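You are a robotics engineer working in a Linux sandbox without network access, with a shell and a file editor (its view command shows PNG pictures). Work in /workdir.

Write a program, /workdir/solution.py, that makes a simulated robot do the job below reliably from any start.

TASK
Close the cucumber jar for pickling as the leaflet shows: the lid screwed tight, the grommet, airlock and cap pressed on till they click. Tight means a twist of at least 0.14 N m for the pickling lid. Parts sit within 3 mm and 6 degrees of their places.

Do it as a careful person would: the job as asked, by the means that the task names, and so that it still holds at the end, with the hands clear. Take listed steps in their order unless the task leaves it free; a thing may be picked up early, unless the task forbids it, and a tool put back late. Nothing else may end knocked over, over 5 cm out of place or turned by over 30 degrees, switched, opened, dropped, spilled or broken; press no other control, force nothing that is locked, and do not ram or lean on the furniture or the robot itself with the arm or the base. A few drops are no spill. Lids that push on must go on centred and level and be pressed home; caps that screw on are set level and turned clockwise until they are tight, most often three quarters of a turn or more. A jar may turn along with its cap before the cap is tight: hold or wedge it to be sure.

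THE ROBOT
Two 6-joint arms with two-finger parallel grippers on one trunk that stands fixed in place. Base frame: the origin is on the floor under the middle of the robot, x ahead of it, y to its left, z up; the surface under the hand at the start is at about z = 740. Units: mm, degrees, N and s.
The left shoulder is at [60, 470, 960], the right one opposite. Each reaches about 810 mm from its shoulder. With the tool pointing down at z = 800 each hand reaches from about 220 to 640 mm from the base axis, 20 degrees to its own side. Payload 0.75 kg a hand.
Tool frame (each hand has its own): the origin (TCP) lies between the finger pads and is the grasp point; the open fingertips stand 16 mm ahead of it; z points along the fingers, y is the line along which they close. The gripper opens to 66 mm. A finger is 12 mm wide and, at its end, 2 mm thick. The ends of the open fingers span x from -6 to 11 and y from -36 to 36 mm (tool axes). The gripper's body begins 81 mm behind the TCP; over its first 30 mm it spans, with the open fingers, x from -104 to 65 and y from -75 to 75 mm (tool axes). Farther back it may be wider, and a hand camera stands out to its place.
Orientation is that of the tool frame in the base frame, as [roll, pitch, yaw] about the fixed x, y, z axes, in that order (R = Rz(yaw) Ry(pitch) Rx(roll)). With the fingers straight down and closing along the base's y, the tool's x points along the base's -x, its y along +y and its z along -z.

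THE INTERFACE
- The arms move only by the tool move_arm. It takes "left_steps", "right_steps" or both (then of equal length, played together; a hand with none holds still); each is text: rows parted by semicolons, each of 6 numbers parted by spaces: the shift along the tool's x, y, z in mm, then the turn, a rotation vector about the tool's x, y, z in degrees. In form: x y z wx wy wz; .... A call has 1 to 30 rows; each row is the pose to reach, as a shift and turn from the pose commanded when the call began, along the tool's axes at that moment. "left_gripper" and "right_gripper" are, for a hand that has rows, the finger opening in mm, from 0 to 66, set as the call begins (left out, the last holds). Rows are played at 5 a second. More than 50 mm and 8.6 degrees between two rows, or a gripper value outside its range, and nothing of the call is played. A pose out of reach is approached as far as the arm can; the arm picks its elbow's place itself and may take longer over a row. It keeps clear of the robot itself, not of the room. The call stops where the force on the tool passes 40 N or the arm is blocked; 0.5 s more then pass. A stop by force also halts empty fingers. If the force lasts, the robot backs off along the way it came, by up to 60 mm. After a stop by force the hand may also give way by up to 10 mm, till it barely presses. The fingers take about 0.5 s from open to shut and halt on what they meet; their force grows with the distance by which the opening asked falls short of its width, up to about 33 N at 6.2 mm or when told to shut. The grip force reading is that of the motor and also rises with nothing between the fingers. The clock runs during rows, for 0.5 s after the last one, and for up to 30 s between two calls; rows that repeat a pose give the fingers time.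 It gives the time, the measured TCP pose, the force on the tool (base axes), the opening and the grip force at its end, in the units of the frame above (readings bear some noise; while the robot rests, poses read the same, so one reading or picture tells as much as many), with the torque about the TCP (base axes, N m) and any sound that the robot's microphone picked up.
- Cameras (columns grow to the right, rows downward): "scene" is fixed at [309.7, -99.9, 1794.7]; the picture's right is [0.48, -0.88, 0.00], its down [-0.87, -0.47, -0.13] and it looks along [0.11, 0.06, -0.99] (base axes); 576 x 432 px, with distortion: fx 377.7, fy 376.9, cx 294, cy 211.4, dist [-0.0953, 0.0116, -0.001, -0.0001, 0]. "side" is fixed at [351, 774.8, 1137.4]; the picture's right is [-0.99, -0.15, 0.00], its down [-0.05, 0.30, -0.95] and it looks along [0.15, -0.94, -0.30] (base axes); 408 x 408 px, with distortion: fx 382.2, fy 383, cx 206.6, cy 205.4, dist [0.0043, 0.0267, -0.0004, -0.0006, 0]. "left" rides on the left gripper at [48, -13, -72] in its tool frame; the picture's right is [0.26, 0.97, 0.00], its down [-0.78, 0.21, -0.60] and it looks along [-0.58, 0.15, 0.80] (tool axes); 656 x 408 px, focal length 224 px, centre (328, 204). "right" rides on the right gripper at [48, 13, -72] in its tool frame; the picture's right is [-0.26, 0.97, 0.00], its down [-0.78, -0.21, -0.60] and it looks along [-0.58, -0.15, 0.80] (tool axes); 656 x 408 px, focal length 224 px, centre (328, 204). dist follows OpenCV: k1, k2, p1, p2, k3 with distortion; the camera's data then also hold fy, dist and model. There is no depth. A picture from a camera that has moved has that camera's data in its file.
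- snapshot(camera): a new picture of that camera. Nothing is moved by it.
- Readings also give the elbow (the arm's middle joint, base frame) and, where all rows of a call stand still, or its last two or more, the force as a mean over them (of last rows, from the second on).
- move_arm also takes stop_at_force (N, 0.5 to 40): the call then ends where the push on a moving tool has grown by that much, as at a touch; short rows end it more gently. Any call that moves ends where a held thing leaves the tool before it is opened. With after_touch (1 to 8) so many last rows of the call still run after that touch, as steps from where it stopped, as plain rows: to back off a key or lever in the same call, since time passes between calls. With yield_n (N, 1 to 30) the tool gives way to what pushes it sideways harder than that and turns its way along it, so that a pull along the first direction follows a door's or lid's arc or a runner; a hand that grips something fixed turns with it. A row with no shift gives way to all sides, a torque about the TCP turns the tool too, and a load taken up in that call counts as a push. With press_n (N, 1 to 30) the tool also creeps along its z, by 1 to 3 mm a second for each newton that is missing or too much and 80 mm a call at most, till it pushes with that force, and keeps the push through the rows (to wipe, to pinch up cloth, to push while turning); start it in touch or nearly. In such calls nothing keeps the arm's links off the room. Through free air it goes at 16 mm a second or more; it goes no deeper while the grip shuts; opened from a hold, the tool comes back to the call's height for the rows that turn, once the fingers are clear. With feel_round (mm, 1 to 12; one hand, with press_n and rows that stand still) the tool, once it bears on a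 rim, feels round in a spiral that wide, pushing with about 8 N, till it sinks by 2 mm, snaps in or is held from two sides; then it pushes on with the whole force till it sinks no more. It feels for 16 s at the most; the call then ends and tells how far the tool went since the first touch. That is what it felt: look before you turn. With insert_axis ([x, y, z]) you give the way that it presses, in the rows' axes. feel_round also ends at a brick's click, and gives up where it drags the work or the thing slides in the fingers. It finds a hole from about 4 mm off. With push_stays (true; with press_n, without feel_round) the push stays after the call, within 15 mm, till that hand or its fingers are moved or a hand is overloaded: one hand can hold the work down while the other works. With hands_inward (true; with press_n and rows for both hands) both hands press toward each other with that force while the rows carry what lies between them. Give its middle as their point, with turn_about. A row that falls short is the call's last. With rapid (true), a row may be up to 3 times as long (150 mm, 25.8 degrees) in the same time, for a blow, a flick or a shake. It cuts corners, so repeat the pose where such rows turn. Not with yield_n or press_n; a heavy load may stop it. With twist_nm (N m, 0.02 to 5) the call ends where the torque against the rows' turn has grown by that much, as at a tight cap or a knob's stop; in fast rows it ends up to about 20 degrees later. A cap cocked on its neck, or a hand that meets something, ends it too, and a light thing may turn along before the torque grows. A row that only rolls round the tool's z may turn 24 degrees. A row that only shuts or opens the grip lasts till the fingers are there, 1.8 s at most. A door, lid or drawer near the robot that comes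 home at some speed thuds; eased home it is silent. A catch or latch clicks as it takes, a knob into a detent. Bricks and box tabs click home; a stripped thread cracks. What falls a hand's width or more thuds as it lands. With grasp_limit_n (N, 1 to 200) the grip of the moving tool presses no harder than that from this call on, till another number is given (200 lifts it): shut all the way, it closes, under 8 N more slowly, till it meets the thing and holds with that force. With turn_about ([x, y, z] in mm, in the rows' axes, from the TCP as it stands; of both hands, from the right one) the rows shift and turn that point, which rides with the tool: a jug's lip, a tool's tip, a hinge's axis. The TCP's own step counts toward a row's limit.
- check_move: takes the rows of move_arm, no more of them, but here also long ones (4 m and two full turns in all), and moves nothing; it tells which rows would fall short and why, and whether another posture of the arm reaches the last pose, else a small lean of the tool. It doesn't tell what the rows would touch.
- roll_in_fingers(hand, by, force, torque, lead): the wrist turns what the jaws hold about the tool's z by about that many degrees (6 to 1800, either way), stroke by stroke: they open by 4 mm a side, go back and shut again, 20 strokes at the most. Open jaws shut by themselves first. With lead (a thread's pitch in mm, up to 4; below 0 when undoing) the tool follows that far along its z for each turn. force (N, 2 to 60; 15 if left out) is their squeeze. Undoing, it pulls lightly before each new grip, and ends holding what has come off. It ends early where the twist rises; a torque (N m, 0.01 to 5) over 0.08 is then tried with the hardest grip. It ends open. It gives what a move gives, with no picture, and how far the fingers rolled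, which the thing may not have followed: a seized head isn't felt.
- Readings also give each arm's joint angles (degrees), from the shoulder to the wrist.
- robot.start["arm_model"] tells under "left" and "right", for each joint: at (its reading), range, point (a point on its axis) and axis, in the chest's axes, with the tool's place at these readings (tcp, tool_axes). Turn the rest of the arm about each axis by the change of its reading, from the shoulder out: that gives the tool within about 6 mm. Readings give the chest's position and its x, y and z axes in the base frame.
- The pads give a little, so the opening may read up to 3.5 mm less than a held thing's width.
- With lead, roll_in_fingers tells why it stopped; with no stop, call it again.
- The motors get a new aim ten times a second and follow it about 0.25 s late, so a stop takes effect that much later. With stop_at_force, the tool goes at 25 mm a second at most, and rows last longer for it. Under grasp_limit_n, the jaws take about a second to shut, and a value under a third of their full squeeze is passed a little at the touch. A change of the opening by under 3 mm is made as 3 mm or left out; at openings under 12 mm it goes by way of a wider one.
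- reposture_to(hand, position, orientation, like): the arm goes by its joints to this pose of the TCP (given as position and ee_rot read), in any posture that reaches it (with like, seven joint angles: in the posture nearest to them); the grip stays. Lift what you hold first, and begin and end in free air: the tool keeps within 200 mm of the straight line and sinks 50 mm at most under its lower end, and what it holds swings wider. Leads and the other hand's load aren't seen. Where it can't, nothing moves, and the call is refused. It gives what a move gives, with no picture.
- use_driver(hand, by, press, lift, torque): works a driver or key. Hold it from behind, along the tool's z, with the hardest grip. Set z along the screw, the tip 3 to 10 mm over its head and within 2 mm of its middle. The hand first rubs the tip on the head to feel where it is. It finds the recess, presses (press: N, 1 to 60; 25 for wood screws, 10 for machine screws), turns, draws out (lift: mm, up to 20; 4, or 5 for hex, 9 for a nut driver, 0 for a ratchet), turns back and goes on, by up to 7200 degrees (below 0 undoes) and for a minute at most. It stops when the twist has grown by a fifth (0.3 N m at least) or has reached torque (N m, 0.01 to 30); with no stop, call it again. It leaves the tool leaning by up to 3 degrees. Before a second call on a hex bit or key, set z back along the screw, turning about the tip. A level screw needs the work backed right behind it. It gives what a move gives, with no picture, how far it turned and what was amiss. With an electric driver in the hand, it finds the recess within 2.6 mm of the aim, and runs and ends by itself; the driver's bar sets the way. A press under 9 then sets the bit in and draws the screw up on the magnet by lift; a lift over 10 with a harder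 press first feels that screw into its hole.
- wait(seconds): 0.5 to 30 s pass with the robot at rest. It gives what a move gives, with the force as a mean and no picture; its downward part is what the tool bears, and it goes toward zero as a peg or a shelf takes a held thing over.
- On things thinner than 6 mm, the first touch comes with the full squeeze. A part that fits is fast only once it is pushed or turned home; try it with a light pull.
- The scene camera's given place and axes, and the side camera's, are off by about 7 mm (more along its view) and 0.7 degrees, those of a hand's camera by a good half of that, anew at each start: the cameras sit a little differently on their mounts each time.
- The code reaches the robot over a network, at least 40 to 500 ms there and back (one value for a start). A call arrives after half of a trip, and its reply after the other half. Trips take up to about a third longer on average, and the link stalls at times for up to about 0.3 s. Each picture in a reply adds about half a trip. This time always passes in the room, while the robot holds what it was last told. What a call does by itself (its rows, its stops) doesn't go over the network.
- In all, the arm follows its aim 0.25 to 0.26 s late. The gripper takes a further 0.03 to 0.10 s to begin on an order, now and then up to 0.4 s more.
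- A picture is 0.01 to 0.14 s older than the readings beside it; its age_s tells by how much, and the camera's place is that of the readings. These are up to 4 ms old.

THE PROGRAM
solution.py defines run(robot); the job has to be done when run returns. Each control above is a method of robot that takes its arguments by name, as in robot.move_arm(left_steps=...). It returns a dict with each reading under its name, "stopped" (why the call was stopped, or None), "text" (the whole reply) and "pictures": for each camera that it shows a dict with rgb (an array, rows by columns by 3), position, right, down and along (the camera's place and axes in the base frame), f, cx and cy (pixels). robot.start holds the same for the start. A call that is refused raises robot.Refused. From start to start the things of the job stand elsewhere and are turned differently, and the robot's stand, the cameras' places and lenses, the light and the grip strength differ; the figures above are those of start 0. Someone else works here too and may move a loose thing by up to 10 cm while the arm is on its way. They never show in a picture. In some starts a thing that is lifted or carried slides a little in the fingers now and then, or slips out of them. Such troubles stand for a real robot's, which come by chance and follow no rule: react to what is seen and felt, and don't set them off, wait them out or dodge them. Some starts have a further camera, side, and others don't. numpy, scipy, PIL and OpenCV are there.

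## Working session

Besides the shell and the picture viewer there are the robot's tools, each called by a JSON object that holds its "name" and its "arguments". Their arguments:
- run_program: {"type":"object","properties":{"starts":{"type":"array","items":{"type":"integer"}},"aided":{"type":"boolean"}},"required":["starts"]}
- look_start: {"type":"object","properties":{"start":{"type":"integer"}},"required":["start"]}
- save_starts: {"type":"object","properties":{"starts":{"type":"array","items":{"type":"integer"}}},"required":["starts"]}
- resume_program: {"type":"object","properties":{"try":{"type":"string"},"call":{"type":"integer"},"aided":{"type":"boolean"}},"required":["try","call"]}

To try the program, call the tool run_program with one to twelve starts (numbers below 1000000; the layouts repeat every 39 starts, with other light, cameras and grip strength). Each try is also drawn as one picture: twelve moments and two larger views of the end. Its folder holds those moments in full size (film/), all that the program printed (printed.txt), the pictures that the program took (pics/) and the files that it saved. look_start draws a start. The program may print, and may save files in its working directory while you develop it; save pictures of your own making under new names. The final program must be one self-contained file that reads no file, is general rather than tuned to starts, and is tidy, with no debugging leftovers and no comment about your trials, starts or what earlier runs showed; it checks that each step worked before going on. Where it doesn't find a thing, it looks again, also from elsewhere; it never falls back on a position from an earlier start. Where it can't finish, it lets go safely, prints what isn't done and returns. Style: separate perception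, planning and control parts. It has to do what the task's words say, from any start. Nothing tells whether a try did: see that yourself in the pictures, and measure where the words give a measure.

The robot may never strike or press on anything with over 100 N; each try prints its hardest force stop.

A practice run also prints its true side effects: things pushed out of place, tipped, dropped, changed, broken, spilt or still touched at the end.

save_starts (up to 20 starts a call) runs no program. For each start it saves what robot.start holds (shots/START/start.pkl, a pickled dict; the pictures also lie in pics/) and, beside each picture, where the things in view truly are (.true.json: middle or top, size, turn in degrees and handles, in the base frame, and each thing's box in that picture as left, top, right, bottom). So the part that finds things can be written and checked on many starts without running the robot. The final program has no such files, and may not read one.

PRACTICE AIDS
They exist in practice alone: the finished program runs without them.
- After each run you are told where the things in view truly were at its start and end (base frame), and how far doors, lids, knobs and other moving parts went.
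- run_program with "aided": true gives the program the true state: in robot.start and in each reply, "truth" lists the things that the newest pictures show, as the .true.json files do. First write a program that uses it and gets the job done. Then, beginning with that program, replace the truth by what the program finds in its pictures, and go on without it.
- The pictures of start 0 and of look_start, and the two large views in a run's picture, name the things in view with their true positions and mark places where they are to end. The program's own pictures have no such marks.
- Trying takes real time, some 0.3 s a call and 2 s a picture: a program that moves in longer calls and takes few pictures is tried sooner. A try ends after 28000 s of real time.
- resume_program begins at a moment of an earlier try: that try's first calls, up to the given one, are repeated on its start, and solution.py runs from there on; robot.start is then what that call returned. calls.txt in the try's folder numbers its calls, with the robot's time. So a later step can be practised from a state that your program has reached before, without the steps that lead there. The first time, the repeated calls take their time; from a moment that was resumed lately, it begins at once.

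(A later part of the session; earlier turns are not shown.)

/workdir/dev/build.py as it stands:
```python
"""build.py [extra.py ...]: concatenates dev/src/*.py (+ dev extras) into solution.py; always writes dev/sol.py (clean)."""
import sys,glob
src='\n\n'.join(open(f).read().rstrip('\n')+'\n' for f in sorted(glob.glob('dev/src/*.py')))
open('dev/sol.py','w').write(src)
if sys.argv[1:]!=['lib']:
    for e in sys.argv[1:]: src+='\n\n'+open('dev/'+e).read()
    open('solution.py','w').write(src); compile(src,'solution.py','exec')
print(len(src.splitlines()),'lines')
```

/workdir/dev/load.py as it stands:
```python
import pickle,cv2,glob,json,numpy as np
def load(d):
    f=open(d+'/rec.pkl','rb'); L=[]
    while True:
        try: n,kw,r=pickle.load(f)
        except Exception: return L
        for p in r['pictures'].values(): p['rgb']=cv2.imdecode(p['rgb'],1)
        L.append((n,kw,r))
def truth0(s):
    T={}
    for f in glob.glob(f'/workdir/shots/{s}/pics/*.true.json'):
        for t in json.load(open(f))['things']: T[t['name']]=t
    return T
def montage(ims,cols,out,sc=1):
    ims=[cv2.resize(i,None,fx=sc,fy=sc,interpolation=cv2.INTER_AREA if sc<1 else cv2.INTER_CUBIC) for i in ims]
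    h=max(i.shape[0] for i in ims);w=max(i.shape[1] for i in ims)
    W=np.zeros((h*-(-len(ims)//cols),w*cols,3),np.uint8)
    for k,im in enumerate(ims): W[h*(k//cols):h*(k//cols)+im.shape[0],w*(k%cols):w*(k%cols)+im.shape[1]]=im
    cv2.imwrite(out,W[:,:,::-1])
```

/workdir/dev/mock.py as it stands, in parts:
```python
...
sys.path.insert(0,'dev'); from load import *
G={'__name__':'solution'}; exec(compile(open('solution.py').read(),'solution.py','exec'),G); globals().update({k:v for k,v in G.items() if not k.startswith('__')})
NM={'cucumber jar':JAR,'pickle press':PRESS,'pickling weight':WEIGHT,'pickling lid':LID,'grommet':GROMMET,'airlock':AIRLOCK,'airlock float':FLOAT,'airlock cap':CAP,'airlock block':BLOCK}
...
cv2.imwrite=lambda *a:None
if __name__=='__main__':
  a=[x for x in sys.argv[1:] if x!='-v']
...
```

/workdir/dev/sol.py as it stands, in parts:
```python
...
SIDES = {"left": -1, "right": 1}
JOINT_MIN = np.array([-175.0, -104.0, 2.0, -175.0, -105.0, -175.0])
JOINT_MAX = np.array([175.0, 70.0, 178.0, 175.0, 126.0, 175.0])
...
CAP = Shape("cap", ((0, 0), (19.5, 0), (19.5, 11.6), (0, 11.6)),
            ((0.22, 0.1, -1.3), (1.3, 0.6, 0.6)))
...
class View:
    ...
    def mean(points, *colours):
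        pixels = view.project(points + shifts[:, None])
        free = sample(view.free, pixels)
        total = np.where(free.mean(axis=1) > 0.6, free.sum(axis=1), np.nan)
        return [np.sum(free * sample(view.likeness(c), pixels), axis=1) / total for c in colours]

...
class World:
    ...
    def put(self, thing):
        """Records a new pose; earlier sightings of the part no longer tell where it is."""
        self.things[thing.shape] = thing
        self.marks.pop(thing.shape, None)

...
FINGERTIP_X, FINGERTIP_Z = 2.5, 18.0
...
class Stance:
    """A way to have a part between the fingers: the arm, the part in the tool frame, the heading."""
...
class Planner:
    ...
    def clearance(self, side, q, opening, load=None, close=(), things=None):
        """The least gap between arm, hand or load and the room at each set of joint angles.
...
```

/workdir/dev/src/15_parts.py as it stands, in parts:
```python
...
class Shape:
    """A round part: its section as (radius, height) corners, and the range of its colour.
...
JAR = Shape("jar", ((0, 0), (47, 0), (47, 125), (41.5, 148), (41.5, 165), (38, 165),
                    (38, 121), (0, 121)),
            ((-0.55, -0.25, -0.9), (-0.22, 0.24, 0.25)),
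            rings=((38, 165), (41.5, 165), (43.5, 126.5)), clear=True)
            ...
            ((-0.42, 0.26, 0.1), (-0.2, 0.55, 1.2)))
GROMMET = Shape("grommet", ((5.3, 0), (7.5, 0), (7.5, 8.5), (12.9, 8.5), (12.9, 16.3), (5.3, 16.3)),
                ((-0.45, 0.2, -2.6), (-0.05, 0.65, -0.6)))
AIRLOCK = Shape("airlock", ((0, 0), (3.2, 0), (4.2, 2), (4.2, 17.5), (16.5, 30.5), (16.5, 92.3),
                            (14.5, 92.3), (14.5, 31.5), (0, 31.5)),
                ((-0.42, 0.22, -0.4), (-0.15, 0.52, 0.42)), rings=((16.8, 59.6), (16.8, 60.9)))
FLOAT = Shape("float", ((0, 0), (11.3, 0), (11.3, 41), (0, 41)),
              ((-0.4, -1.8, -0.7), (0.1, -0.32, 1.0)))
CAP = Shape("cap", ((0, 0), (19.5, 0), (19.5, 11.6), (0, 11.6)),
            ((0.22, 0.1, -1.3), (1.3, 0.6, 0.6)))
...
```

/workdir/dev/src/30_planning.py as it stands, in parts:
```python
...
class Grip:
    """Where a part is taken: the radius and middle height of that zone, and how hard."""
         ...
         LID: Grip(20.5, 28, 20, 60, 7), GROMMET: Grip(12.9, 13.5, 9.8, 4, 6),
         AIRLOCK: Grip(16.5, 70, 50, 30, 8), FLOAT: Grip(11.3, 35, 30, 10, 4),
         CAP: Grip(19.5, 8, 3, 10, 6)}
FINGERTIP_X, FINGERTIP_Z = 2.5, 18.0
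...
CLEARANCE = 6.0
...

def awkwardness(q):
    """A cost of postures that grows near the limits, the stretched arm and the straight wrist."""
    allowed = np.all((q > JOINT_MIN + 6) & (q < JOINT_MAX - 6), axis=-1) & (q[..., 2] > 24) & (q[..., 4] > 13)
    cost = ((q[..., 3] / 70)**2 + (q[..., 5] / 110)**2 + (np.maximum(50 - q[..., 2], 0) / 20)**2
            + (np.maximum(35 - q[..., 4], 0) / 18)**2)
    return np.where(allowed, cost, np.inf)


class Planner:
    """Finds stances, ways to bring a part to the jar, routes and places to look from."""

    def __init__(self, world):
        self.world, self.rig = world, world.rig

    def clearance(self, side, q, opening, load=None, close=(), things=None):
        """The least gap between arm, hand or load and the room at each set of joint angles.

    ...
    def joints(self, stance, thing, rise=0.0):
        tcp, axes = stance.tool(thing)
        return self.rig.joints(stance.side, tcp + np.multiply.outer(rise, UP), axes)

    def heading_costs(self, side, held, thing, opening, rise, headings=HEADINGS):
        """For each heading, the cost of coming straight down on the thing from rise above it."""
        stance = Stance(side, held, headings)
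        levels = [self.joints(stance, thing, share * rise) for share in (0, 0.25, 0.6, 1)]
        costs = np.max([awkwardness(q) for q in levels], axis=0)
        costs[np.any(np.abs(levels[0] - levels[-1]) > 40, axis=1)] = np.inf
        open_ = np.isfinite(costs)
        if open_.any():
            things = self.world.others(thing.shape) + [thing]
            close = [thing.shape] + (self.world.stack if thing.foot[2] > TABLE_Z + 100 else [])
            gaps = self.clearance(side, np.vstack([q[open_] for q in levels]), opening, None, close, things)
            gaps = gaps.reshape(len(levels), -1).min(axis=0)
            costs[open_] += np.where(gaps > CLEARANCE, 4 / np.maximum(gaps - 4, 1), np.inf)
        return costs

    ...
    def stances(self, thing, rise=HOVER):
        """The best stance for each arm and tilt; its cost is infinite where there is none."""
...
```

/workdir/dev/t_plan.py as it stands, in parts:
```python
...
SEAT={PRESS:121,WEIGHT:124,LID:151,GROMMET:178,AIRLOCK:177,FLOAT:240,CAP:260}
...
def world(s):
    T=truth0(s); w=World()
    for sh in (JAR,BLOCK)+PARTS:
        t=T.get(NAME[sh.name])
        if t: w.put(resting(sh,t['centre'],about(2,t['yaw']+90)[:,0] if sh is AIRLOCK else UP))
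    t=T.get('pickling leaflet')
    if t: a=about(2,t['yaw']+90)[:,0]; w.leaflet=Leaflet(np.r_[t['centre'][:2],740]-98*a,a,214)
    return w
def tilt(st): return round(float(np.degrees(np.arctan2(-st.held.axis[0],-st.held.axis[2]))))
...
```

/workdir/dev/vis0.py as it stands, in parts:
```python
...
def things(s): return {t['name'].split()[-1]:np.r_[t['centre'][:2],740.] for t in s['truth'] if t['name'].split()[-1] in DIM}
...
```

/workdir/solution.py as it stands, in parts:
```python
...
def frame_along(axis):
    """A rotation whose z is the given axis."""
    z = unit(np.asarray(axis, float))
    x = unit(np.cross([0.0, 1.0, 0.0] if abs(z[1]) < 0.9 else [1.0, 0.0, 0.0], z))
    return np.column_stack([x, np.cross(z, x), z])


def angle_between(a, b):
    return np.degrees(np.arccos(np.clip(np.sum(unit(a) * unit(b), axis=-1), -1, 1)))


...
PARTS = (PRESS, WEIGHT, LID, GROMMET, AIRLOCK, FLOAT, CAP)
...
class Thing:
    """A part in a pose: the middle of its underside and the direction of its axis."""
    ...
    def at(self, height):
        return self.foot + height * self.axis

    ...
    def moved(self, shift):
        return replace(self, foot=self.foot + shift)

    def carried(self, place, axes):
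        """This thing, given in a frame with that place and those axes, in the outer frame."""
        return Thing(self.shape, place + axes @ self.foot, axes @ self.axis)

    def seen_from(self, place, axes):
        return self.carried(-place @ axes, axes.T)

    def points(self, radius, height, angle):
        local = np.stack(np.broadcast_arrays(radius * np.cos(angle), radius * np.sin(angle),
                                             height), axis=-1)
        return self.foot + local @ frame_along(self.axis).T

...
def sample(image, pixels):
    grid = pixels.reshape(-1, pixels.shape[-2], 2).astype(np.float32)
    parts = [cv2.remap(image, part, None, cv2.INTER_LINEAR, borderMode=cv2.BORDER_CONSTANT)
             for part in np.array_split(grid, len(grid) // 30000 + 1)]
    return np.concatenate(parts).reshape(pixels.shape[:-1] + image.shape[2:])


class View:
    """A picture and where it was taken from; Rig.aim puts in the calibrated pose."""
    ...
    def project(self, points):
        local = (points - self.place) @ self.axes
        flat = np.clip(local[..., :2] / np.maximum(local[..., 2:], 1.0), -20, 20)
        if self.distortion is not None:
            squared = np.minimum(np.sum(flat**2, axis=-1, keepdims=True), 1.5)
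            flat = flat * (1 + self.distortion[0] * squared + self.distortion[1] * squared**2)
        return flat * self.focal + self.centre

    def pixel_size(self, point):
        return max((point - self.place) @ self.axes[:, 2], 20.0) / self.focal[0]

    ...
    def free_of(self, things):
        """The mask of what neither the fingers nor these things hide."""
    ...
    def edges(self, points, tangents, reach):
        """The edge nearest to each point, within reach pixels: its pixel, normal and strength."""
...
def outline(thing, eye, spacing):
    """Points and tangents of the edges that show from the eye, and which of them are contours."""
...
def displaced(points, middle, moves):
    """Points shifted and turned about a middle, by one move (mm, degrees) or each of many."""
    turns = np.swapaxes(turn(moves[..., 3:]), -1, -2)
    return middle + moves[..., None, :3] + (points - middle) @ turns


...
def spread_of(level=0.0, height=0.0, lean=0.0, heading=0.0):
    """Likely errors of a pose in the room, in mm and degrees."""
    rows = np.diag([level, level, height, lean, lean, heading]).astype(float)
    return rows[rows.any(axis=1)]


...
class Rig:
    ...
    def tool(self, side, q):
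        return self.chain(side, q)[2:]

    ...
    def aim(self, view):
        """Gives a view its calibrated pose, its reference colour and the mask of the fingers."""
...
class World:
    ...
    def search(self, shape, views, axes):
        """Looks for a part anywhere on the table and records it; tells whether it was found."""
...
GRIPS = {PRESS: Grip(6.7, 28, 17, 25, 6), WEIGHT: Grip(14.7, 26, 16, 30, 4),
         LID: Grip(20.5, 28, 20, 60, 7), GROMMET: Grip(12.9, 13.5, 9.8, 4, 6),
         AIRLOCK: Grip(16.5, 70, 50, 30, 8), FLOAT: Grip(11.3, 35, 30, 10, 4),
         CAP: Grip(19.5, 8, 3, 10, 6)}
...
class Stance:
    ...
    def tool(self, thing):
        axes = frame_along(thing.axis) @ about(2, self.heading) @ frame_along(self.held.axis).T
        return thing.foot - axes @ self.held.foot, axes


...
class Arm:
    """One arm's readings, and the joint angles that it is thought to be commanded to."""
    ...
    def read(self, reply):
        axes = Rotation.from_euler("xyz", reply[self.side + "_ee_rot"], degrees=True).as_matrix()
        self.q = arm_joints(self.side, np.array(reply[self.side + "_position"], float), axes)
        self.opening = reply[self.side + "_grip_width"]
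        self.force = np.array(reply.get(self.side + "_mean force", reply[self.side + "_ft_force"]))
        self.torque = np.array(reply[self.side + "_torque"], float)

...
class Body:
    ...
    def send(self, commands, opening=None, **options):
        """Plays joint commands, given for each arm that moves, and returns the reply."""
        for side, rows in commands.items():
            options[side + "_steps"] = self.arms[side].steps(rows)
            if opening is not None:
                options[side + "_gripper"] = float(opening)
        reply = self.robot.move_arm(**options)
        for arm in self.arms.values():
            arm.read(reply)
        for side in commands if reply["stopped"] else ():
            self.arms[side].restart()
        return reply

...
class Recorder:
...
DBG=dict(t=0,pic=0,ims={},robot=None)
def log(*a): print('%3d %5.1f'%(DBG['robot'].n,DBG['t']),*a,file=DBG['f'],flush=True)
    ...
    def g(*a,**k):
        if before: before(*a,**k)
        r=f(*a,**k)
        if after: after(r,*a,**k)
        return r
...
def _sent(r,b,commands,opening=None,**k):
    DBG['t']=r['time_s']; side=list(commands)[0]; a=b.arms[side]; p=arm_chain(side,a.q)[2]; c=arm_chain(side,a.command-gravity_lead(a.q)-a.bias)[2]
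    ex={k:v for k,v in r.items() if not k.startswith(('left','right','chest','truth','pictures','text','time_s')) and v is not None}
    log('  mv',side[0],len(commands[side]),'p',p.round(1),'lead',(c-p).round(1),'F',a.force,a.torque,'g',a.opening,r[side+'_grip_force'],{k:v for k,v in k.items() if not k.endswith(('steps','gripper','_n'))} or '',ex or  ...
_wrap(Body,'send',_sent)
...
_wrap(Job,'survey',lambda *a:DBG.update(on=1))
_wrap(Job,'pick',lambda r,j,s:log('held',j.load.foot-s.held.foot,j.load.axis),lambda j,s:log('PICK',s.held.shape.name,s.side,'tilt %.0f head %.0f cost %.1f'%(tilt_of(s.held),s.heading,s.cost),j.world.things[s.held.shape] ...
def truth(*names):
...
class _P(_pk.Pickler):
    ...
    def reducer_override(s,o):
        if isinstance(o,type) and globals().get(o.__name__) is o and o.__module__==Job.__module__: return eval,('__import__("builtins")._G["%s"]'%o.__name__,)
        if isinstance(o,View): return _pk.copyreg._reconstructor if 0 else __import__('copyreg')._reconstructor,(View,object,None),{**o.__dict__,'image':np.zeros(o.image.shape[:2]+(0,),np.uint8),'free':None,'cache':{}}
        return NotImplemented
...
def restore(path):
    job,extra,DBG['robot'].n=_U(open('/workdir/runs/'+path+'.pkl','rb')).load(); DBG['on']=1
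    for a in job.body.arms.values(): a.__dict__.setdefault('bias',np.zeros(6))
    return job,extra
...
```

View /tmp/m.png

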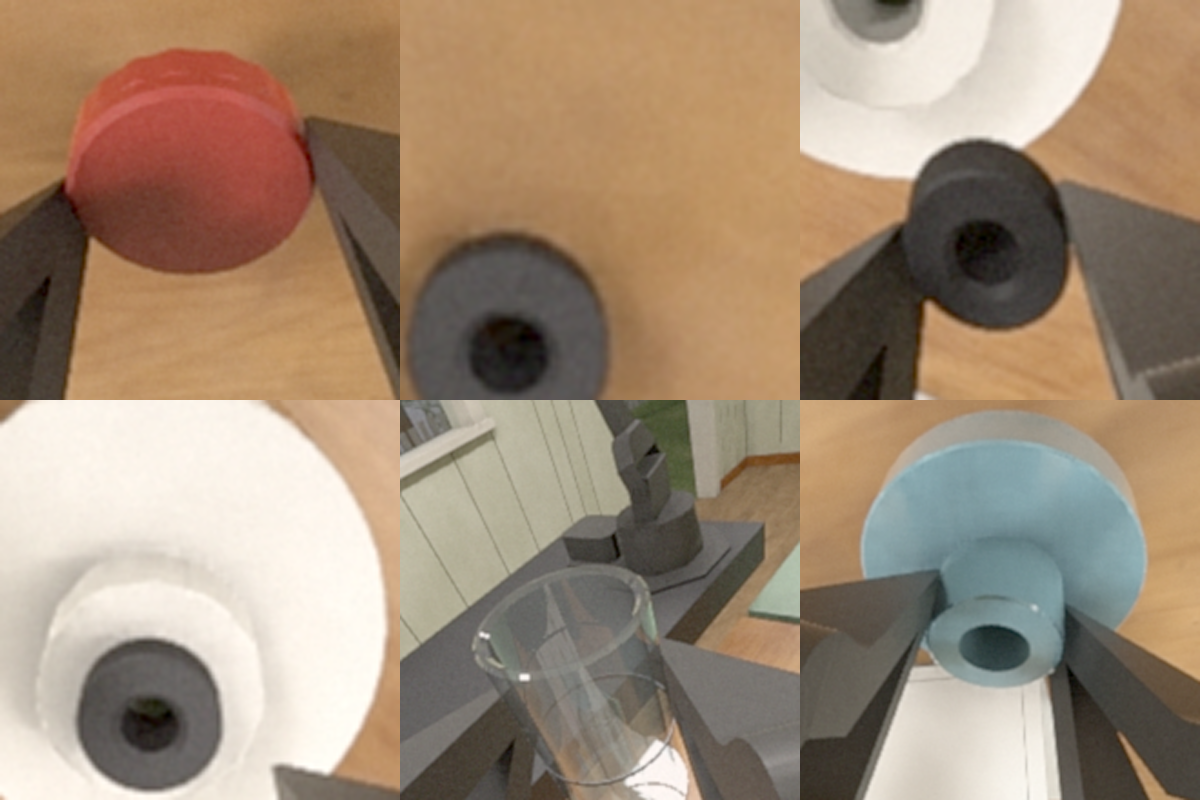

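```bash
cd /workdir && cat > dev/t_prof.py <<'E'
"""Refits part profiles to the recorded close views of run 019."""
import sys,re,io; sys.path.insert(0,'dev')
from load import *
G={'__name__':'solution'}; exec(compile(open('runs/019_start12/solution.py').read(),'s','exec'),G); globals().update({k:v for k,v in G.items() if not k.startswith('__')})
from scipy.optimize import least_squares
class R: n=0
DBG['robot']=R(); DBG['f']=io.StringIO(); fit0=G['_fit']
TRUEZ={'press':862,'weight':865.4,'lid':891,'grommet':919.5,'cap':1000.7}
def cases(name):
    out=[]
    for s in (2,4,9,12):
        d=f'019_start{s}'; L=load('runs/'+d); order=[p.name for p in PARTS]+['end']
        try: job,_=restore(d+'/ck_'+order[order.index(name)+1])
        except Exception: job,_=restore(d+'/ck_'+name)
        seen={}
        for l in open(f'runs/{d}/log.txt'):
            m=re.search(r'fit p(\d+) %s (\S+) d .* foot \[(.*)\]'%name,l)
            if m: seen[int(m[1])]=np.array(m[3].split(),float)
        grip=None
        for n,foot in seen.items():
            cam=L[n][1]['camera']; k=n
            while L[k][0]!='move_arm': k-=1
            v=job.rig.aim(View(cam,L[n][2]['pictures'][cam],L[k][2][cam+'_grip_width'])); held=L[k][2][cam+'_grip_force']>3
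            if held:
                if L[k][2][cam+'_grip_width']<3: continue
                c=k
                while L[c][1].get(cam+'_gripper')!=0: c-=1
                if grip is None: continue
                t0=job.rig.tool(cam,Arm(cam,L[c][2]).q); t1=job.rig.tool(cam,v.q); th=grip.seen_from(*t0); th=th.moved([0,-th.at(GRIPS[th.shape].height)[1],0]).carried(*t1)
                out.append((f'{s}:{n}h',v,th,np.array([1,1,1,.5,.5,.5])))
            elif foot[2]<750: grip=Thing(G[name.upper()],np.r_[foot[:2],740]); out.append((f'{s}:{n}t',v,grip,np.array([3,3,.7,.2,.2,.2])))
            elif name in TRUEZ and abs(foot[2]-TRUEZ[name])<4.5: out.append((f'{s}:{n}s',v,Thing(G[name.upper()],np.r_[foot[:2],TRUEZ[name]]),np.array([3,3,1.,.4,.4,.4])))
    return out
def refit(name,make,p0,use='ths',sd=1.0):
    C=[c for c in cases(name) if c[0][-1] in use]; p=np.array(p0,float); X=np.zeros((len(C),6)); base=G[name.upper()]
    def thing(i,x,sh): t=C[i][2]; f,tip=displaced(np.array([t.foot,t.at(1.)]),t.middle,x); return Thing(sh,f,tip-f)
    for it,reach in enumerate((3,2.5,2,1.5,1.5)):
        sh=replace(base,profile=make(*p)); cor=np.array(sh.profile,float); data=[]
        for i,(tag,v,_,_) in enumerate(C):
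            t=thing(i,X[i],sh); P,T,con=outline(t,v.place,3*v.pixel_size(t.middle)); ok=sample(v.free_of([]),v.project(P)[None])[0]>.9
            f,n,st=v.edges(P,T,reach); loc=(P-t.foot)@frame_along(t.axis); rh=np.c_[np.hypot(loc[:,0],loc[:,1]),loc[:,2]]; ang=np.arctan2(loc[:,1],loc[:,0])
            run=np.roll(cor,-1,0)-cor; tt=np.clip(np.einsum('nij,ij->ni',rh[:,None]-cor,run)/np.maximum((run**2).sum(1),1e-9),0,1); j=np.argmin(np.linalg.norm(cor+tt[...,None]*run-rh[:,None],axis=2),1)
            data.append((j,tt[np.arange(len(j)),j],ang,f,n,ok*st*np.where(con,1,.6)))
        def res(z):
            sh=replace(base,profile=make(*z[:len(p)])); cor=np.array(sh.profile,float); run=np.roll(cor,-1,0)-cor; out=[(z[:len(p)]-p0)/sd*.3]
            for i,(j,tt,ang,f,n,w) in enumerate(data):
                x=z[len(p)+6*i:][:6]; rh=cor[j]+tt[:,None]*run[j]; e=np.sum((C[i][1].project(thing(i,x,sh).points(rh[:,0],rh[:,1],ang))-f)*n,1)
                out+=[w*e/np.sqrt(np.sqrt(1+(e/.5)**2))*2/np.sqrt(max(w.sum()/30,1)),x/C[i][3]]
            return np.concatenate(out)
        z=least_squares(res,np.r_[p,X.ravel()],max_nfev=6).x; p,X=z[:len(p)],z[len(p):].reshape(-1,6)
    print(name,p.round(2),'cost %.1f'%np.sum(res(z)**2)); ims=[]
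    for i,(tag,v,t0,_) in enumerate(C):
        t=thing(i,X[i],sh); sp=np.diag([2,2,2,2.,2,2]) if tag[-1]=='h' else spread_of(3,2); f=fit0(v,replace(t0,shape=sh),sp); g=fit0(v,t0,sp)
        print('  ',tag,'new %.2f'%f.support,(f.thing.foot-t0.foot).round(1),'%.1f'%angle_between(f.thing.axis,t0.axis),' old %.2f'%g.support,(g.thing.foot-t0.foot).round(1),'%.1f'%angle_between(g.thing.axis,t0.axis))
if __name__=='__main__':
    w=sys.argv[1]
    if w=='float': refit('float',lambda R,z1,R2,H:((0,0),(R,0),(R,z1),(R2,H),(0,H)),(11.3,38,9.5,42))
    if w=='cap': refit('cap',lambda R,z1,R2,H:((0,0),(R,0),(R,z1),(R2,H),(0,H)),(19.8,10.5,18.7,12))
    if w=='grommet': refit('grommet',lambda R,z1,R2,H,r,z0:((r,0),(7.5,0),(7.5,z0),(R,z0),(R,z1),(R2,H),(r,H)),(12.9,15.5,12,16.8,5.3,8.5),'ts')
    if w=='weight': refit('weight',lambda R,z1,R2,H,r:((r,0),(R,0),(R,z1),(R2,z1),(R2,H),(r,H)),(34,13.3,14.7,33.7,7.3))
    if w=='press': refit('press',lambda R,z1,r,z2,r2,H:((0,0),(R,0),(R,z1),(r,z1),(r,z2),(r2,H),(0,H)),(36,3,6.7,36,5,38.5))
    if w=='lid': refit('lid',lambda R,z1,R2,H,r:((r,0),(R,0),(R,z1),(R2,z1),(R2,H),(r,H)),(46.4,17.2,20.5,35.5,8.1))
E
(python3 dev/t_prof.py float; python3 dev/t_prof.py grommet) > /tmp/o1 2>&1 & python3 dev/t_prof.py cap > /tmp/o2 2>&1; wait; cat /tmp/o1 /tmp/o2 | cut -c1-130
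```

```text
float [11.48 39.38  9.47 41.46] cost 130.9
   2:219t new 0.97 [ 0.8 -0.3  0.2] 0.0  old 0.83 [-0.4 -0.1  0.3] 0.0
   2:224h new 0.98 [ 1.8 -0.7 -2.1] 0.5  old 0.88 [ 1.7 -0.6 -2.1] 1.7
   2:225h new 0.98 [ 1.8 -0.7 -2.1] 0.5  old 0.88 [ 1.7 -0.6 -2.1] 1.7
   4:201t new 0.99 [ 0.1 -0.1  2.9] 0.0  old 1.00 [-0.4  0.1  3.3] 0.0
   4:209h new 0.80 [0.2 0.2 0.5] 0.9  old 0.86 [ 0.5  0.5 -0.7] 0.5
   4:211h new 0.98 [-0.3 -0.2  1.1] 1.0  old 0.96 [-0.3 -0.3  0.8] 0.2
   9:237t new 0.94 [0.2 0.3 0.9] 0.0  old 0.95 [-0.   0.1 -0. ] 0.0
   9:245h new 0.99 [0.1 1.5 0.6] 0.4  old 0.99 [ 0.2  1.7 -0.2] 1.5
   9:247h new 0.98 [0.5 1.2 0.7] 0.3  old 0.98 [0.6 1.3 0.1] 1.6
   12:211t new 0.92 [0.  0.3 0.4] 0.0  old 0.97 [ 0.2  0.2 -1. ] 0.0
   12:216h new 0.99 [-0.1 -0.  -0.6] 0.1  old 1.00 [ 0.1  0.1 -1.6] 1.3
   12:218h new 1.00 [-0.5 -0.1 -0.5] 0.4  old 1.00 [-0.6 -0.2 -0.1] 3.3
grommet [12.81 15.49 12.98 15.72  5.12  8.7 ] cost 148.7
   2:144t new 0.87 [-0.3 -0.4 -1.2] 0.0  old 0.91 [ 0.   0.  -2.4] 0.0
   2:162s new 0.55 [2.1 1.1 0.3] 0.0  old 0.56 [ 2.5  1.4 -0.1] 0.0
   2:178s new 0.93 [-0.3 -0.2 -1.9] 0.0  old 0.94 [ 0.1  0.1 -3.1] 0.0
   4:129t new 0.86 [-0.5 -0.2  1.6] 0.0  old 0.96 [-0.2 -0.1  0.8] 0.0
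   4:151s new 0.92 [-0.6 -0.3  1. ] 0.0  old 0.99 [-0.4 -0.2  0.2] 0.0
   4:166s new 0.83 [-0.3 -0.1  0. ] 0.0  old 0.93 [-0.1 -0.  -0.9] 0.0
   9:148t new 0.81 [-0.2 -0.1  0.5] 0.0  old 0.91 [ 0.   0.  -0.4] 0.0
   9:169s new 0.83 [-0.3 -0.2  1.3] 0.0  old 0.96 [-0.1 -0.1  0.4] 0.0
   9:185s new 0.79 [-0.3 -0.2 -0.1] 0.0  old 0.93 [-0.   0.  -1.1] 0.0
   12:135t new 0.87 [-0.3 -0.1 -0.4] 0.0  old 0.90 [ 0.  -0.  -1.4] 0.0
   12:158s new 0.95 [-0.4 -0.3 -0.4] 0.0  old 0.97 [-0.1 -0.1 -1.4] 0.0
   12:174s new 0.83 [-0.3 -0.1 -1.7] 0.0  old 0.91 [-0.1  0.  -2.6] 0.0
Traceback (most recent call last):
  File "/workdir/dev/t_prof.py", line 13, in cases
    try: job,_=restore(d+'/ck_'+order[order.index(name)+1])
               ~~~~~~~^^^^^^^^^^^^^^^^^^^^^^^^^^^^^^^^^^^^^
  File "s", line 1611, in restore
FileNotFoundError: [Errno 2] No such file or directory: '/workdir/runs/019_start2/ck_end.pkl'

During handling of the above exception, another exception occurred:

Traceback (most recent call last):
  File "/workdir/dev/t_prof.py", line 58, in <module>
    if w=='cap': refit('cap',lambda R,z1,R2,H:((0,0),(R,0),(R,z1),(R2,H),(0,H)),(19.8,10.5,18.7,12))
                 ~~~~~^^^^^^^^^^^^^^^^^^^^^^^^^^^^^^^^^^^^^^^^^^^^^^^^^^^^^^^^^^^^^^^^^^^^^^^^^^^^^^
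  File "/workdir/dev/t_prof.py", line 35, in refit
    C=[c for c in cases(name) if c[0][-1] in use]; p=np.array(p0,float); X=np.zeros((len(C),6)); base=G[name.upper()]
                  ~~~~~^^^^^^
  File "/workdir/dev/t_prof.py", line 14, in cases
    except Exception: job,_=restore(d+'/ck_'+name)
                            ~~~~~~~^^^^^^^^^^^^^^^
  File "s", line 1611, in restore
FileNotFoundError: [Errno 2] No such file or directory: '/workdir/runs/019_start2/ck_cap.pkl'
```

```bash
cd /workdir && sed -i "s/        except Exception: job,_=restore(d+'\/ck_'+name)/        except Exception:\n            if not __import__('os').path.exists('runs\/'+d+'\/ck_'+name+'.pkl'): continue\n            job,_=restore(d+'\/ck_'+name)/" dev/t_prof.py && (python3 dev/t_prof.py cap; python3 dev/t_prof.py press | head -1) > /tmp/o1 2>&1 & cd /workdir; sleep 1; (python3 dev/t_prof.py weight | head -1;python3 dev/t_prof.py lid | head -1) > /tmp/o2 2>&1; wait; cat /tmp/o1 /tmp/o2 | cut -c1-130 | grep -v -e Traceback -e File -e Broken; for s in 2 4 9 12; do grep -B1 "TRUTH jar" runs/019_start$s/log.txt | grep -A1 " off " | grep -v "^--" | sed 's/.*off/off/; s/.*tilt [0-9]* | \(.*\) yaw.*/\1/' | paste - - | tr '\n' ';' ; echo; done
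```

```text
cap [20.05 10.47 20.19  9.79] cost 166.7
   4:227t new 0.78 [ 1.7 -0.7  5.1] 0.0  old 0.93 [-0.1  0.1  0.7] 0.0
   4:232h new 1.00 [ 1.5 -0.1 -2.2] 0.4  old 0.93 [ 0.7  0.2 -2. ] 0.6
   4:234h new 0.95 [ 0.8  1.3 -2.1] 0.4  old 0.96 [ 0.   0.7 -1.9] 1.1
   4:246s new 1.00 [1.1 0.7 1.8] 0.0  old 1.00 [-0.   0.   3.5] 0.0
   4:265s new 1.00 [1.1 0.7 0.9] 0.0  old 1.00 [ 0.  -0.   3.1] 0.0
   9:265t new 1.00 [0.6 0.2 1.4] 0.0  old 0.91 [-0.3  0.2  3.9] 0.0
   9:271h new 0.89 [1.6 0.9 0.5] 0.8  old 0.95 [0.6 0.9 1. ] 1.4
   9:273h new 0.97 [1.4 0.5 0.6] 0.8  old 0.83 [0.7 0.4 0.7] 0.7
   9:286s new 0.76 [ 1.1 -0.1  1.5] 0.0  old 0.86 [ 0.1 -0.   3.3] 0.0
   9:304s new 1.00 [ 1.1 -0.1  0.2] 0.0  old 0.97 [ 0.  -0.   2.3] 0.0
   12:236t new 0.91 [1.5 0.  8.2] 0.0  old 0.88 [-0.6  0.1  2.3] 0.0
   12:241h new 1.00 [ 0.3 -0.   0.8] 0.8  old 0.85 [-0.1 -0.   0. ] 1.4
   12:243h new 1.00 [ 0.7  1.  -0.3] 1.8  old 0.86 [ 0.3  0.3 -0.6] 1.5
   12:256s new 0.92 [0.9 0.9 0.8] 0.0  old 0.92 [-0.  -0.   1.6] 0.0
   12:273s new 1.00 [ 1.   0.9 -0.9] 0.0  old 0.99 [0.1 0.  0.3] 0.0
press [35.82  3.24  6.86 35.33  5.18 38.47] cost 183.4
weight [34.12 12.86 14.88 33.46  7.73] cost 196.6
lid [46.48 17.8  20.74 35.42  8.42] cost 586.0
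off [ 1.2  0.6 -0.5]	press [511.0, -69.0, 881.0] [862.0, 901.0];off [1.6 1.3 1. ]	weight [512.0, -67.0, 883.0] [866.0, 901.0];off [0.7 0.1 3. ]	lid [512.0, -68.0, 921.0] [902.0, 940.0];off [1.1 0.5 2.4]	grommet [506.0, -69.0, 935.0] [926.0, 945.0];off [ 1.3 -1.1  0.8]	airlock [509.0, -67.0, 964.0] [917.0, 1010.0];
off [0.7 1.3 1.3]	press [355.0, -87.0, 882.0] [862.0, 901.0];off [ 0.9 -1.8 20.3]	weight [335.0, 278.0, 757.0] [740.0, 774.0];off [ 0.2 -0.7  0.2]	lid [354.0, -89.0, 917.0] [899.0, 935.0];off [-0.3 -0.1 -6.3]	grommet [353.0, -90.0, 929.0] [920.0, 938.0];off [2.4 1.2 1.2]	airlock [354.0, -89.0, 964.0] [917.0, 1010.0];off [-0.4 -0.3  0.4]	float [353.0, -89.0, 1001.0] [980.0, 1023.0];off [0.1 0.1 4. ]	cap [353.0, -90.0, 1008.0] [1001.0, 1014.0];
off [0.5 0.  1.5]	press [338.0, -138.0, 881.0] [862.0, 901.0];off [0.4 0.  2.3]	weight [338.0, -137.0, 883.0] [866.0, 900.0];off [2.3 0.4 2.3]	lid [340.0, -138.0, 917.0] [899.0, 935.0];off [ 1.1  0.9 -0.7]	grommet [341.0, -139.0, 929.0] [920.0, 937.0];off [ 2.  -1.1  0.3]	airlock [340.0, -139.0, 964.0] [917.0, 1010.0];off [ 0.1  0.1 -0.3]	float [340.0, -139.0, 1001.0] [980.0, 1022.0];off [-0.1  0.2  2.6]	cap [340.0, -139.0, 1008.0] [1001.0, 1014.0];
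off [ 0.7 -0.8 -0.9]	press [386.0, -48.0, 882.0] [862.0, 902.0];off [ 0.9 -1.2 -0.3]	weight [387.0, -49.0, 883.0] [866.0, 901.0];off [ 0.8 -0.3 -0.2]	lid [386.0, -48.0, 917.0] [899.0, 935.0];off [ 0.2 -0.1 -3.2]	grommet [384.0, -50.0, 929.0] [921.0, 938.0];off [ 0.6  0.  -1.4]	airlock [386.0, -49.0, 964.0] [917.0, 1010.0];off [-1.3 -0.6  1. ]	float [385.0, -48.0, 1003.0] [981.0, 1025.0];off [0.3 0.2 2.3]	cap [386.0, -48.0, 1008.0] [1001.0, 1015.0];
```

```bash
cd /workdir && cat > /tmp/b.py <<'E'
import sys; sys.path.insert(0,'dev'); sys.argv=['x','none']
from t_prof import *
C=cases('cap')
for prof in (((0,0),(20,0),(20,10.5),(18.8,12),(0,12)),((0,0),(19.8,0),(19.8,10.8),(19,12),(0,12)),((0,0),(19.8,0),(19.8,11.5),(0,11.5))):
    sh=replace(CAP,profile=prof); o=[]
    for tag,v,t0,_ in C:
        f=fit0(v,replace(t0,shape=sh),np.diag([2,2,2,2.,2,2]) if tag[-1]=='h' else spread_of(3,2)); o.append([f.support,*(f.thing.foot-t0.foot),angle_between(f.thing.axis,t0.axis)])
    o=np.array(o); h=np.array([c[0][-1]=='h' for c in C]); print(prof); print(' rest',o[~h].mean(0),o[~h].std(0),'held',o[h].mean(0),o[h].std(0))
E
python3 /tmp/b.py
```

```text
((0, 0), (20, 0), (20, 10.5), (18.8, 12), (0, 12))
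 rest [0.96 0.74 0.24 0.86 0.  ] [0.03 0.17 0.39 1.02 0.  ] held [ 0.96  0.99  0.58 -0.83  0.55] [0.03 0.32 0.47 1.17 0.13]
((0, 0), (19.8, 0), (19.8, 10.8), (19, 12), (0, 12))
 rest [0.96 0.38 0.17 1.63 0.  ] [0.04 0.17 0.23 1.06 0.  ] held [ 0.95  0.63  0.5  -0.51  0.95] [0.04 0.35 0.34 1.17 0.34]
((0, 0), (19.8, 0), (19.8, 11.5), (0, 11.5))
 rest [0.94 0.51 0.21 0.62 0.  ] [0.05 0.18 0.3  1.11 0.  ] held [ 0.94  0.68  0.44 -1.03  1.63] [0.06 0.59 0.46 1.4  1.11]
```

```bash
cd /workdir && python3 - <<'E'
import sys; sys.path.insert(0,'/workdir/dev')
from load import *
for s in (29,30,35,37):
    T=truth0(s); print(s,{k.split()[-1]:(t['centre'][:2],t['yaw']) for k,t in T.items() if any(w in k for w in ('air','jar','leaflet'))})
E
```

```text
29 {'jar': ([459.0, -72.0], -9.0), 'float': ([437.0, -171.0], -31.0), 'airlock': ([567.0, -185.0], -105.0), 'cap': ([416.0, -251.0], -142.0), 'block': ([550.0, -250.0], -90.0)}
30 {'jar': ([277.0, -153.0], -62.0), 'float': ([398.0, -376.0], 151.0), 'airlock': ([225.0, -351.0], 43.0), 'cap': ([455.0, -458.0], 50.0), 'block': ([400.0, -250.0], -90.0)}
35 {'jar': ([471.0, -116.0], -78.0), 'float': ([374.0, -354.0], -138.0), 'airlock': ([386.0, -267.0], 144.0), 'cap': ([614.0, -39.0], 163.0), 'block': ([500.0, -250.0], -90.0)}
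37 {'jar': ([501.0, -141.0], -97.0), 'float': ([394.0, -175.0], 149.0), 'airlock': ([379.0, -117.0], -84.0), 'cap': ([611.0, -5.0], 82.0), 'block': ([550.0, -250.0], -90.0)}
```

```bash
cd /workdir && python3 - <<'E'
import re
p='dev/src/15_parts.py'; s=open(p).read()
s=s.replace('''GROMMET = Shape("grommet", ((5.3, 0), (7.5, 0), (7.5, 8.5), (12.9, 8.5), (12.9, 16.3), (5.3, 16.3)),''','''GROMMET = Shape("grommet", ((5.2, 0), (7.5, 0), (7.5, 8.6), (12.9, 8.6), (12.9, 15.6), (11.9, 16.8),
                            (5.2, 16.8)),''')
s=s.replace('((0, 0), (11.3, 0), (11.3, 41), (0, 41))','((0, 0), (11.5, 0), (11.5, 39.4), (9.5, 41.6), (0, 41.6))')
s=s.replace('((0, 0), (19.5, 0), (19.5, 11.6), (0, 11.6))','((0, 0), (20, 0), (20, 10.5), (18.8, 12), (0, 12))')
open(p,'w').write(s)
p='dev/src/30_planning.py'; s=open(p).read()
old=s[s.index('def awkwardness'):s.index('class Planner')]
new='''def awkwardness(q):
    """A cost of postures that grows near the limits, the stretched arm and the straight wrist."""
    spare = np.minimum.reduce([np.min(q - JOINT_MIN, axis=-1), np.min(JOINT_MAX - q, axis=-1),
                               q[..., 2] - 17, q[..., 4] - 7])
    cost = ((q[..., 3] / 70)**2 + (q[..., 5] / 110)**2 + (np.maximum(50 - q[..., 2], 0) / 20)**2
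            + (np.maximum(35 - q[..., 4], 0) / 18)**2 + 3 * np.maximum(7 - spare, 0))
    return np.where(spare > 1, cost, np.inf)


def tightness(gap):
    """A cost of narrow gaps."""
    return np.where(gap > 2, 4 / np.maximum(gap - 4, 1) + 5 * np.maximum(CLEARANCE - gap, 0), np.inf)


'''
s=s.replace(old,new)
s=s.replace("costs[open_] += np.where(gaps > CLEARANCE, 4 / np.maximum(gaps - 4, 1), np.inf)","costs[open_] += tightness(gaps)")
s=s.replace("FLOAT: Grip(11.3, 35, 30, 10, 4)","FLOAT: Grip(11.5, 35, 30, 10, 4)").replace("CAP: Grip(19.5, 8,","CAP: Grip(20.0, 8,")
open(p,'w').write(s)
E
python3 dev/build.py lib; cat > /tmp/b.py <<'E'
import sys; sys.path.insert(0,'dev')
from t_plan import *
np.set_printoptions(precision=0,suppress=True,linewidth=160)
for s,sh in ((29,AIRLOCK),(30,AIRLOCK),(35,CAP),(37,CAP)):
  for early in (0,1):
    w=world(s); P=Planner(w)
    for p in PARTS[:PARTS.index(sh)]*(1-early): w.put(Thing(p,w.things[JAR].at(SEAT[p]))); w.stack.append(p)
    st=sorted(P.stances(w.things[sh]),key=lambda s:s.cost)[:3]
    print(s,early,[(x.side,tilt(x),x.heading,round(float(x.cost),1),P.joints(x,w.things[sh])) for x in st if np.isfinite(x.cost)])
E
python3 /tmp/b.py | sed 's/np.float64//g; s/array//g'
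```

```text
1546 lines
29 0 []
29 1 []
30 0 [('right', -126, (10.0), 11.7, ([ 14.,  24., 139.,  36.,  50.,  33.])), ('right', -108, (20.0), 14.2, ([ 29.,  21., 137.,  17.,  48.,  64.])), ('right', -117, (20.0), 14.3, ([ 23.,  24., 135.,  24.,  51.,  54.]))]
30 1 [('right', -126, (10.0), 11.7, ([ 14.,  24., 139.,  36.,  50.,  33.])), ('right', -108, (20.0), 14.2, ([ 29.,  21., 137.,  17.,  48.,  64.])), ('right', -117, (20.0), 14.3, ([ 23.,  24., 135.,  24.,  51.,  54.]))]
35 0 []
35 1 []
37 0 [('left', 48, (320.0), 15.7, ([41., 67., 49., -3., 16.,  3.])), ('left', -48, (130.0), 17.6, ([ 38.,  67.,  49.,  29.,  19., 145.]))]
37 1 [('left', 48, (320.0), 15.7, ([41., 67., 49., -3., 16.,  3.])), ('left', -48, (150.0), 18.3, ([  44.,   67.,   49.,  -32.,   20., -140.]))]
```

```bash
cd /workdir && python3 - <<'E'
import sys; sys.path.insert(0,'/workdir/dev')
from load import *
import pickle
ims=[pickle.load(open(f'shots/{s}/start.pkl','rb'))['pictures']['scene']['rgb'][60:330,130:470] for s in (29,30,35,37)]
montage(ims,2,'/tmp/m.png',1.7)
for s in (29,35): print({k.split()[-1]:(t['centre'][:2],t['yaw'],t['size']) for k,t in truth0(s).items() if t['centre'][0]>450 and abs(t['centre'][1])<500})
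E
```

```text
{'jar': ([459.0, -72.0], -9.0, [94.0, 94.0, 165.0]), 'press': ([481.0, 51.0], -52.0, [72.0, 72.0, 39.0]), 'weight': ([585.0, -101.0], -8.0, [68.0, 65.0, 34.0]), 'lid': ([574.0, 270.0], 168.0, [93.0, 93.0, 36.0]), 'grommet': ([579.0, -326.0], -168.0, [26.0, 26.0, 17.0]), 'airlock': ([567.0, -185.0], -105.0, [34.0, 34.0, 92.0]), 'block': ([550.0, -250.0], -90.0, [70.0, 60.0, 28.0])}
{'jar': ([471.0, -116.0], -78.0, [94.0, 94.0, 165.0]), 'lid': ([506.0, 42.0], 22.0, [93.0, 93.0, 36.0]), 'cap': ([614.0, -39.0], 163.0, [40.0, 40.0, 12.0]), 'block': ([500.0, -250.0], -90.0, [70.0, 60.0, 28.0])}
```

View /tmp/m.png

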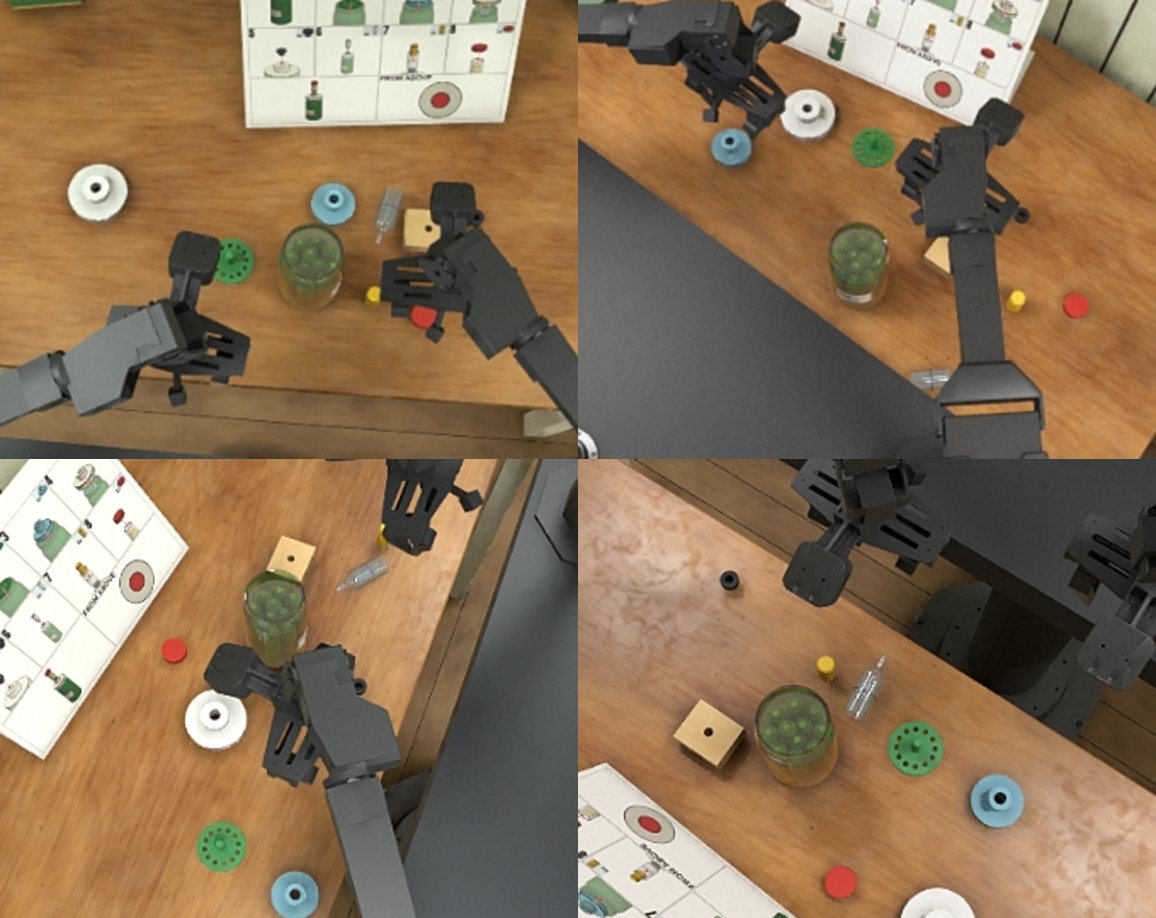

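```bash
cd /workdir && cat > /tmp/b.py <<'E'
import sys; sys.path.insert(0,'dev')
from t_plan import *
np.set_printoptions(precision=0,suppress=True,linewidth=160)
for s,sh in ((35,CAP),(37,CAP)):
  for early in (0,1):
    w=world(s); P=Planner(w); out=[]
    for p in PARTS[:PARTS.index(sh)]*(1-early): w.put(Thing(p,w.things[JAR].at(SEAT[p]))); w.stack.append(p)
    th=w.things[sh]; H=np.arange(0,360,3.)
    for side in SIDES:
      for t in np.r_[np.arange(-57,-29,3.),np.arange(30,58,3.)]:
        g=GRIPS[sh]; ax=np.array([-np.sin(np.radians(t)),0,-np.cos(np.radians(t))]); held=Thing(sh,np.array([FINGERTIP_X,0,FINGERTIP_Z-2.5])-g.height*ax,ax)
        q=P.joints(Stance(side,held,H),th); ok=np.isfinite(q).all(1)&(q[:,1]<70)&(np.abs(q[:,3])<170)&(np.abs(q[:,5])<170)
        if ok.any():
            gap=P.clearance(side,q[ok],g.opening,None,[sh]); gj=P.clearance(side,q[ok],g.opening,None,[sh],[]) 
            out+=[(min(70-a[1],b/2,(a[4]-7)/2),side,t,h,a,round(b),round(c)) for a,b,c,h in zip(q[ok],gap,gj,H[ok])]
    out.sort(key=lambda o:-o[0]); print(s,early); [print('  ',*o[1:]) for o in out[:4]]
print(pickle.load(open('shots/35/start.pkl','rb'))['arm_model']['right'])
E
python3 /tmp/b.py | sed 's/np.float64//g; s/array//g' | cut -c1-900
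```

```text
35 0
   right -36.0 243.0 [ 33.  69.  38.  26.  44. 135.] 1 10
   right 36.0 60.0 [ 33.  69.  38.  23.  42. -40.] 1 9
   right 39.0 63.0 [ 32.  68.  41.  30.  40. -49.] 1 9
   right 39.0 66.0 [ 32.  70.  38.  31.  43. -52.] 1 9
35 1
   right 36.0 60.0 [ 33.  69.  38.  23.  42. -40.] 6 9
   right -36.0 243.0 [ 33.  69.  38.  26.  44. 135.] 1 10
   right 39.0 60.0 [ 33.  67.  44.  28.  37. -45.] 1 9
   right 39.0 63.0 [ 32.  68.  41.  30.  40. -49.] 1 9
37 0
   left -48.0 135.0 [ 40.  66.  51.  15.  16. 162.] 9 9
   left -48.0 144.0 [  42.   66.   50.  -17.   16. -160.] 9 9
   left 48.0 318.0 [40. 67. 49.  4. 16. -5.] 7 7
   left 48.0 321.0 [41. 67. 49. -6. 16.  7.] 7 7
37 1
   left -48.0 135.0 [ 40.  66.  51.  15.  16. 162.] 9 9
   left -48.0 144.0 [  42.   66.   50.  -17.   16. -160.] 9 9
   left 48.0 318.0 [40. 67. 49.  4. 16. -5.] 7 7
   left 48.0 321.0 [41. 67. 49. -6. 16.  7.] 7 7
{'at': [50.36, 8.71, 0.0, 72.42, 0.06, 99.85, 50.06], 'range': [[-175.0, 175.0], [-104.0, 70.0], [0.0, 0.0], [2.0, 178.0], [-175.0, 175.0], [-105.0, 126.0], [-175.0, 175.0]], 'point': [[60.0, -470.0, -48.0], [60.0, -470.0, 0.0], [60.0, -470.0, 0.0], [126.6, -389.7, 287.5], [252.6, -237.5, 318.4], [315.7, -161.4, 333.8], [314.4, -162.7, 229.1]], 'axis': [[0.0, 0.0, 1.0], [-0.77, 0.638, 0.0], [0.0, 0.0, 0.0], [-0.77, 0.638, 0.0], [0.6304, 0.7608, 0.1542], [-0.7701, 0.6379, 0.001], [-0.0117, -0.0125, -0.9999]], 'slides': [False, False, False, False, False, False, False], 'tcp': [313.4, -163.9, 134.1], 'tool_axes': [[-0.9999, -0.0046, 0.011], [-0.0047, 0.9999, -0.0125], [-0.0109, -0.0125, -0.9999]]}
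```

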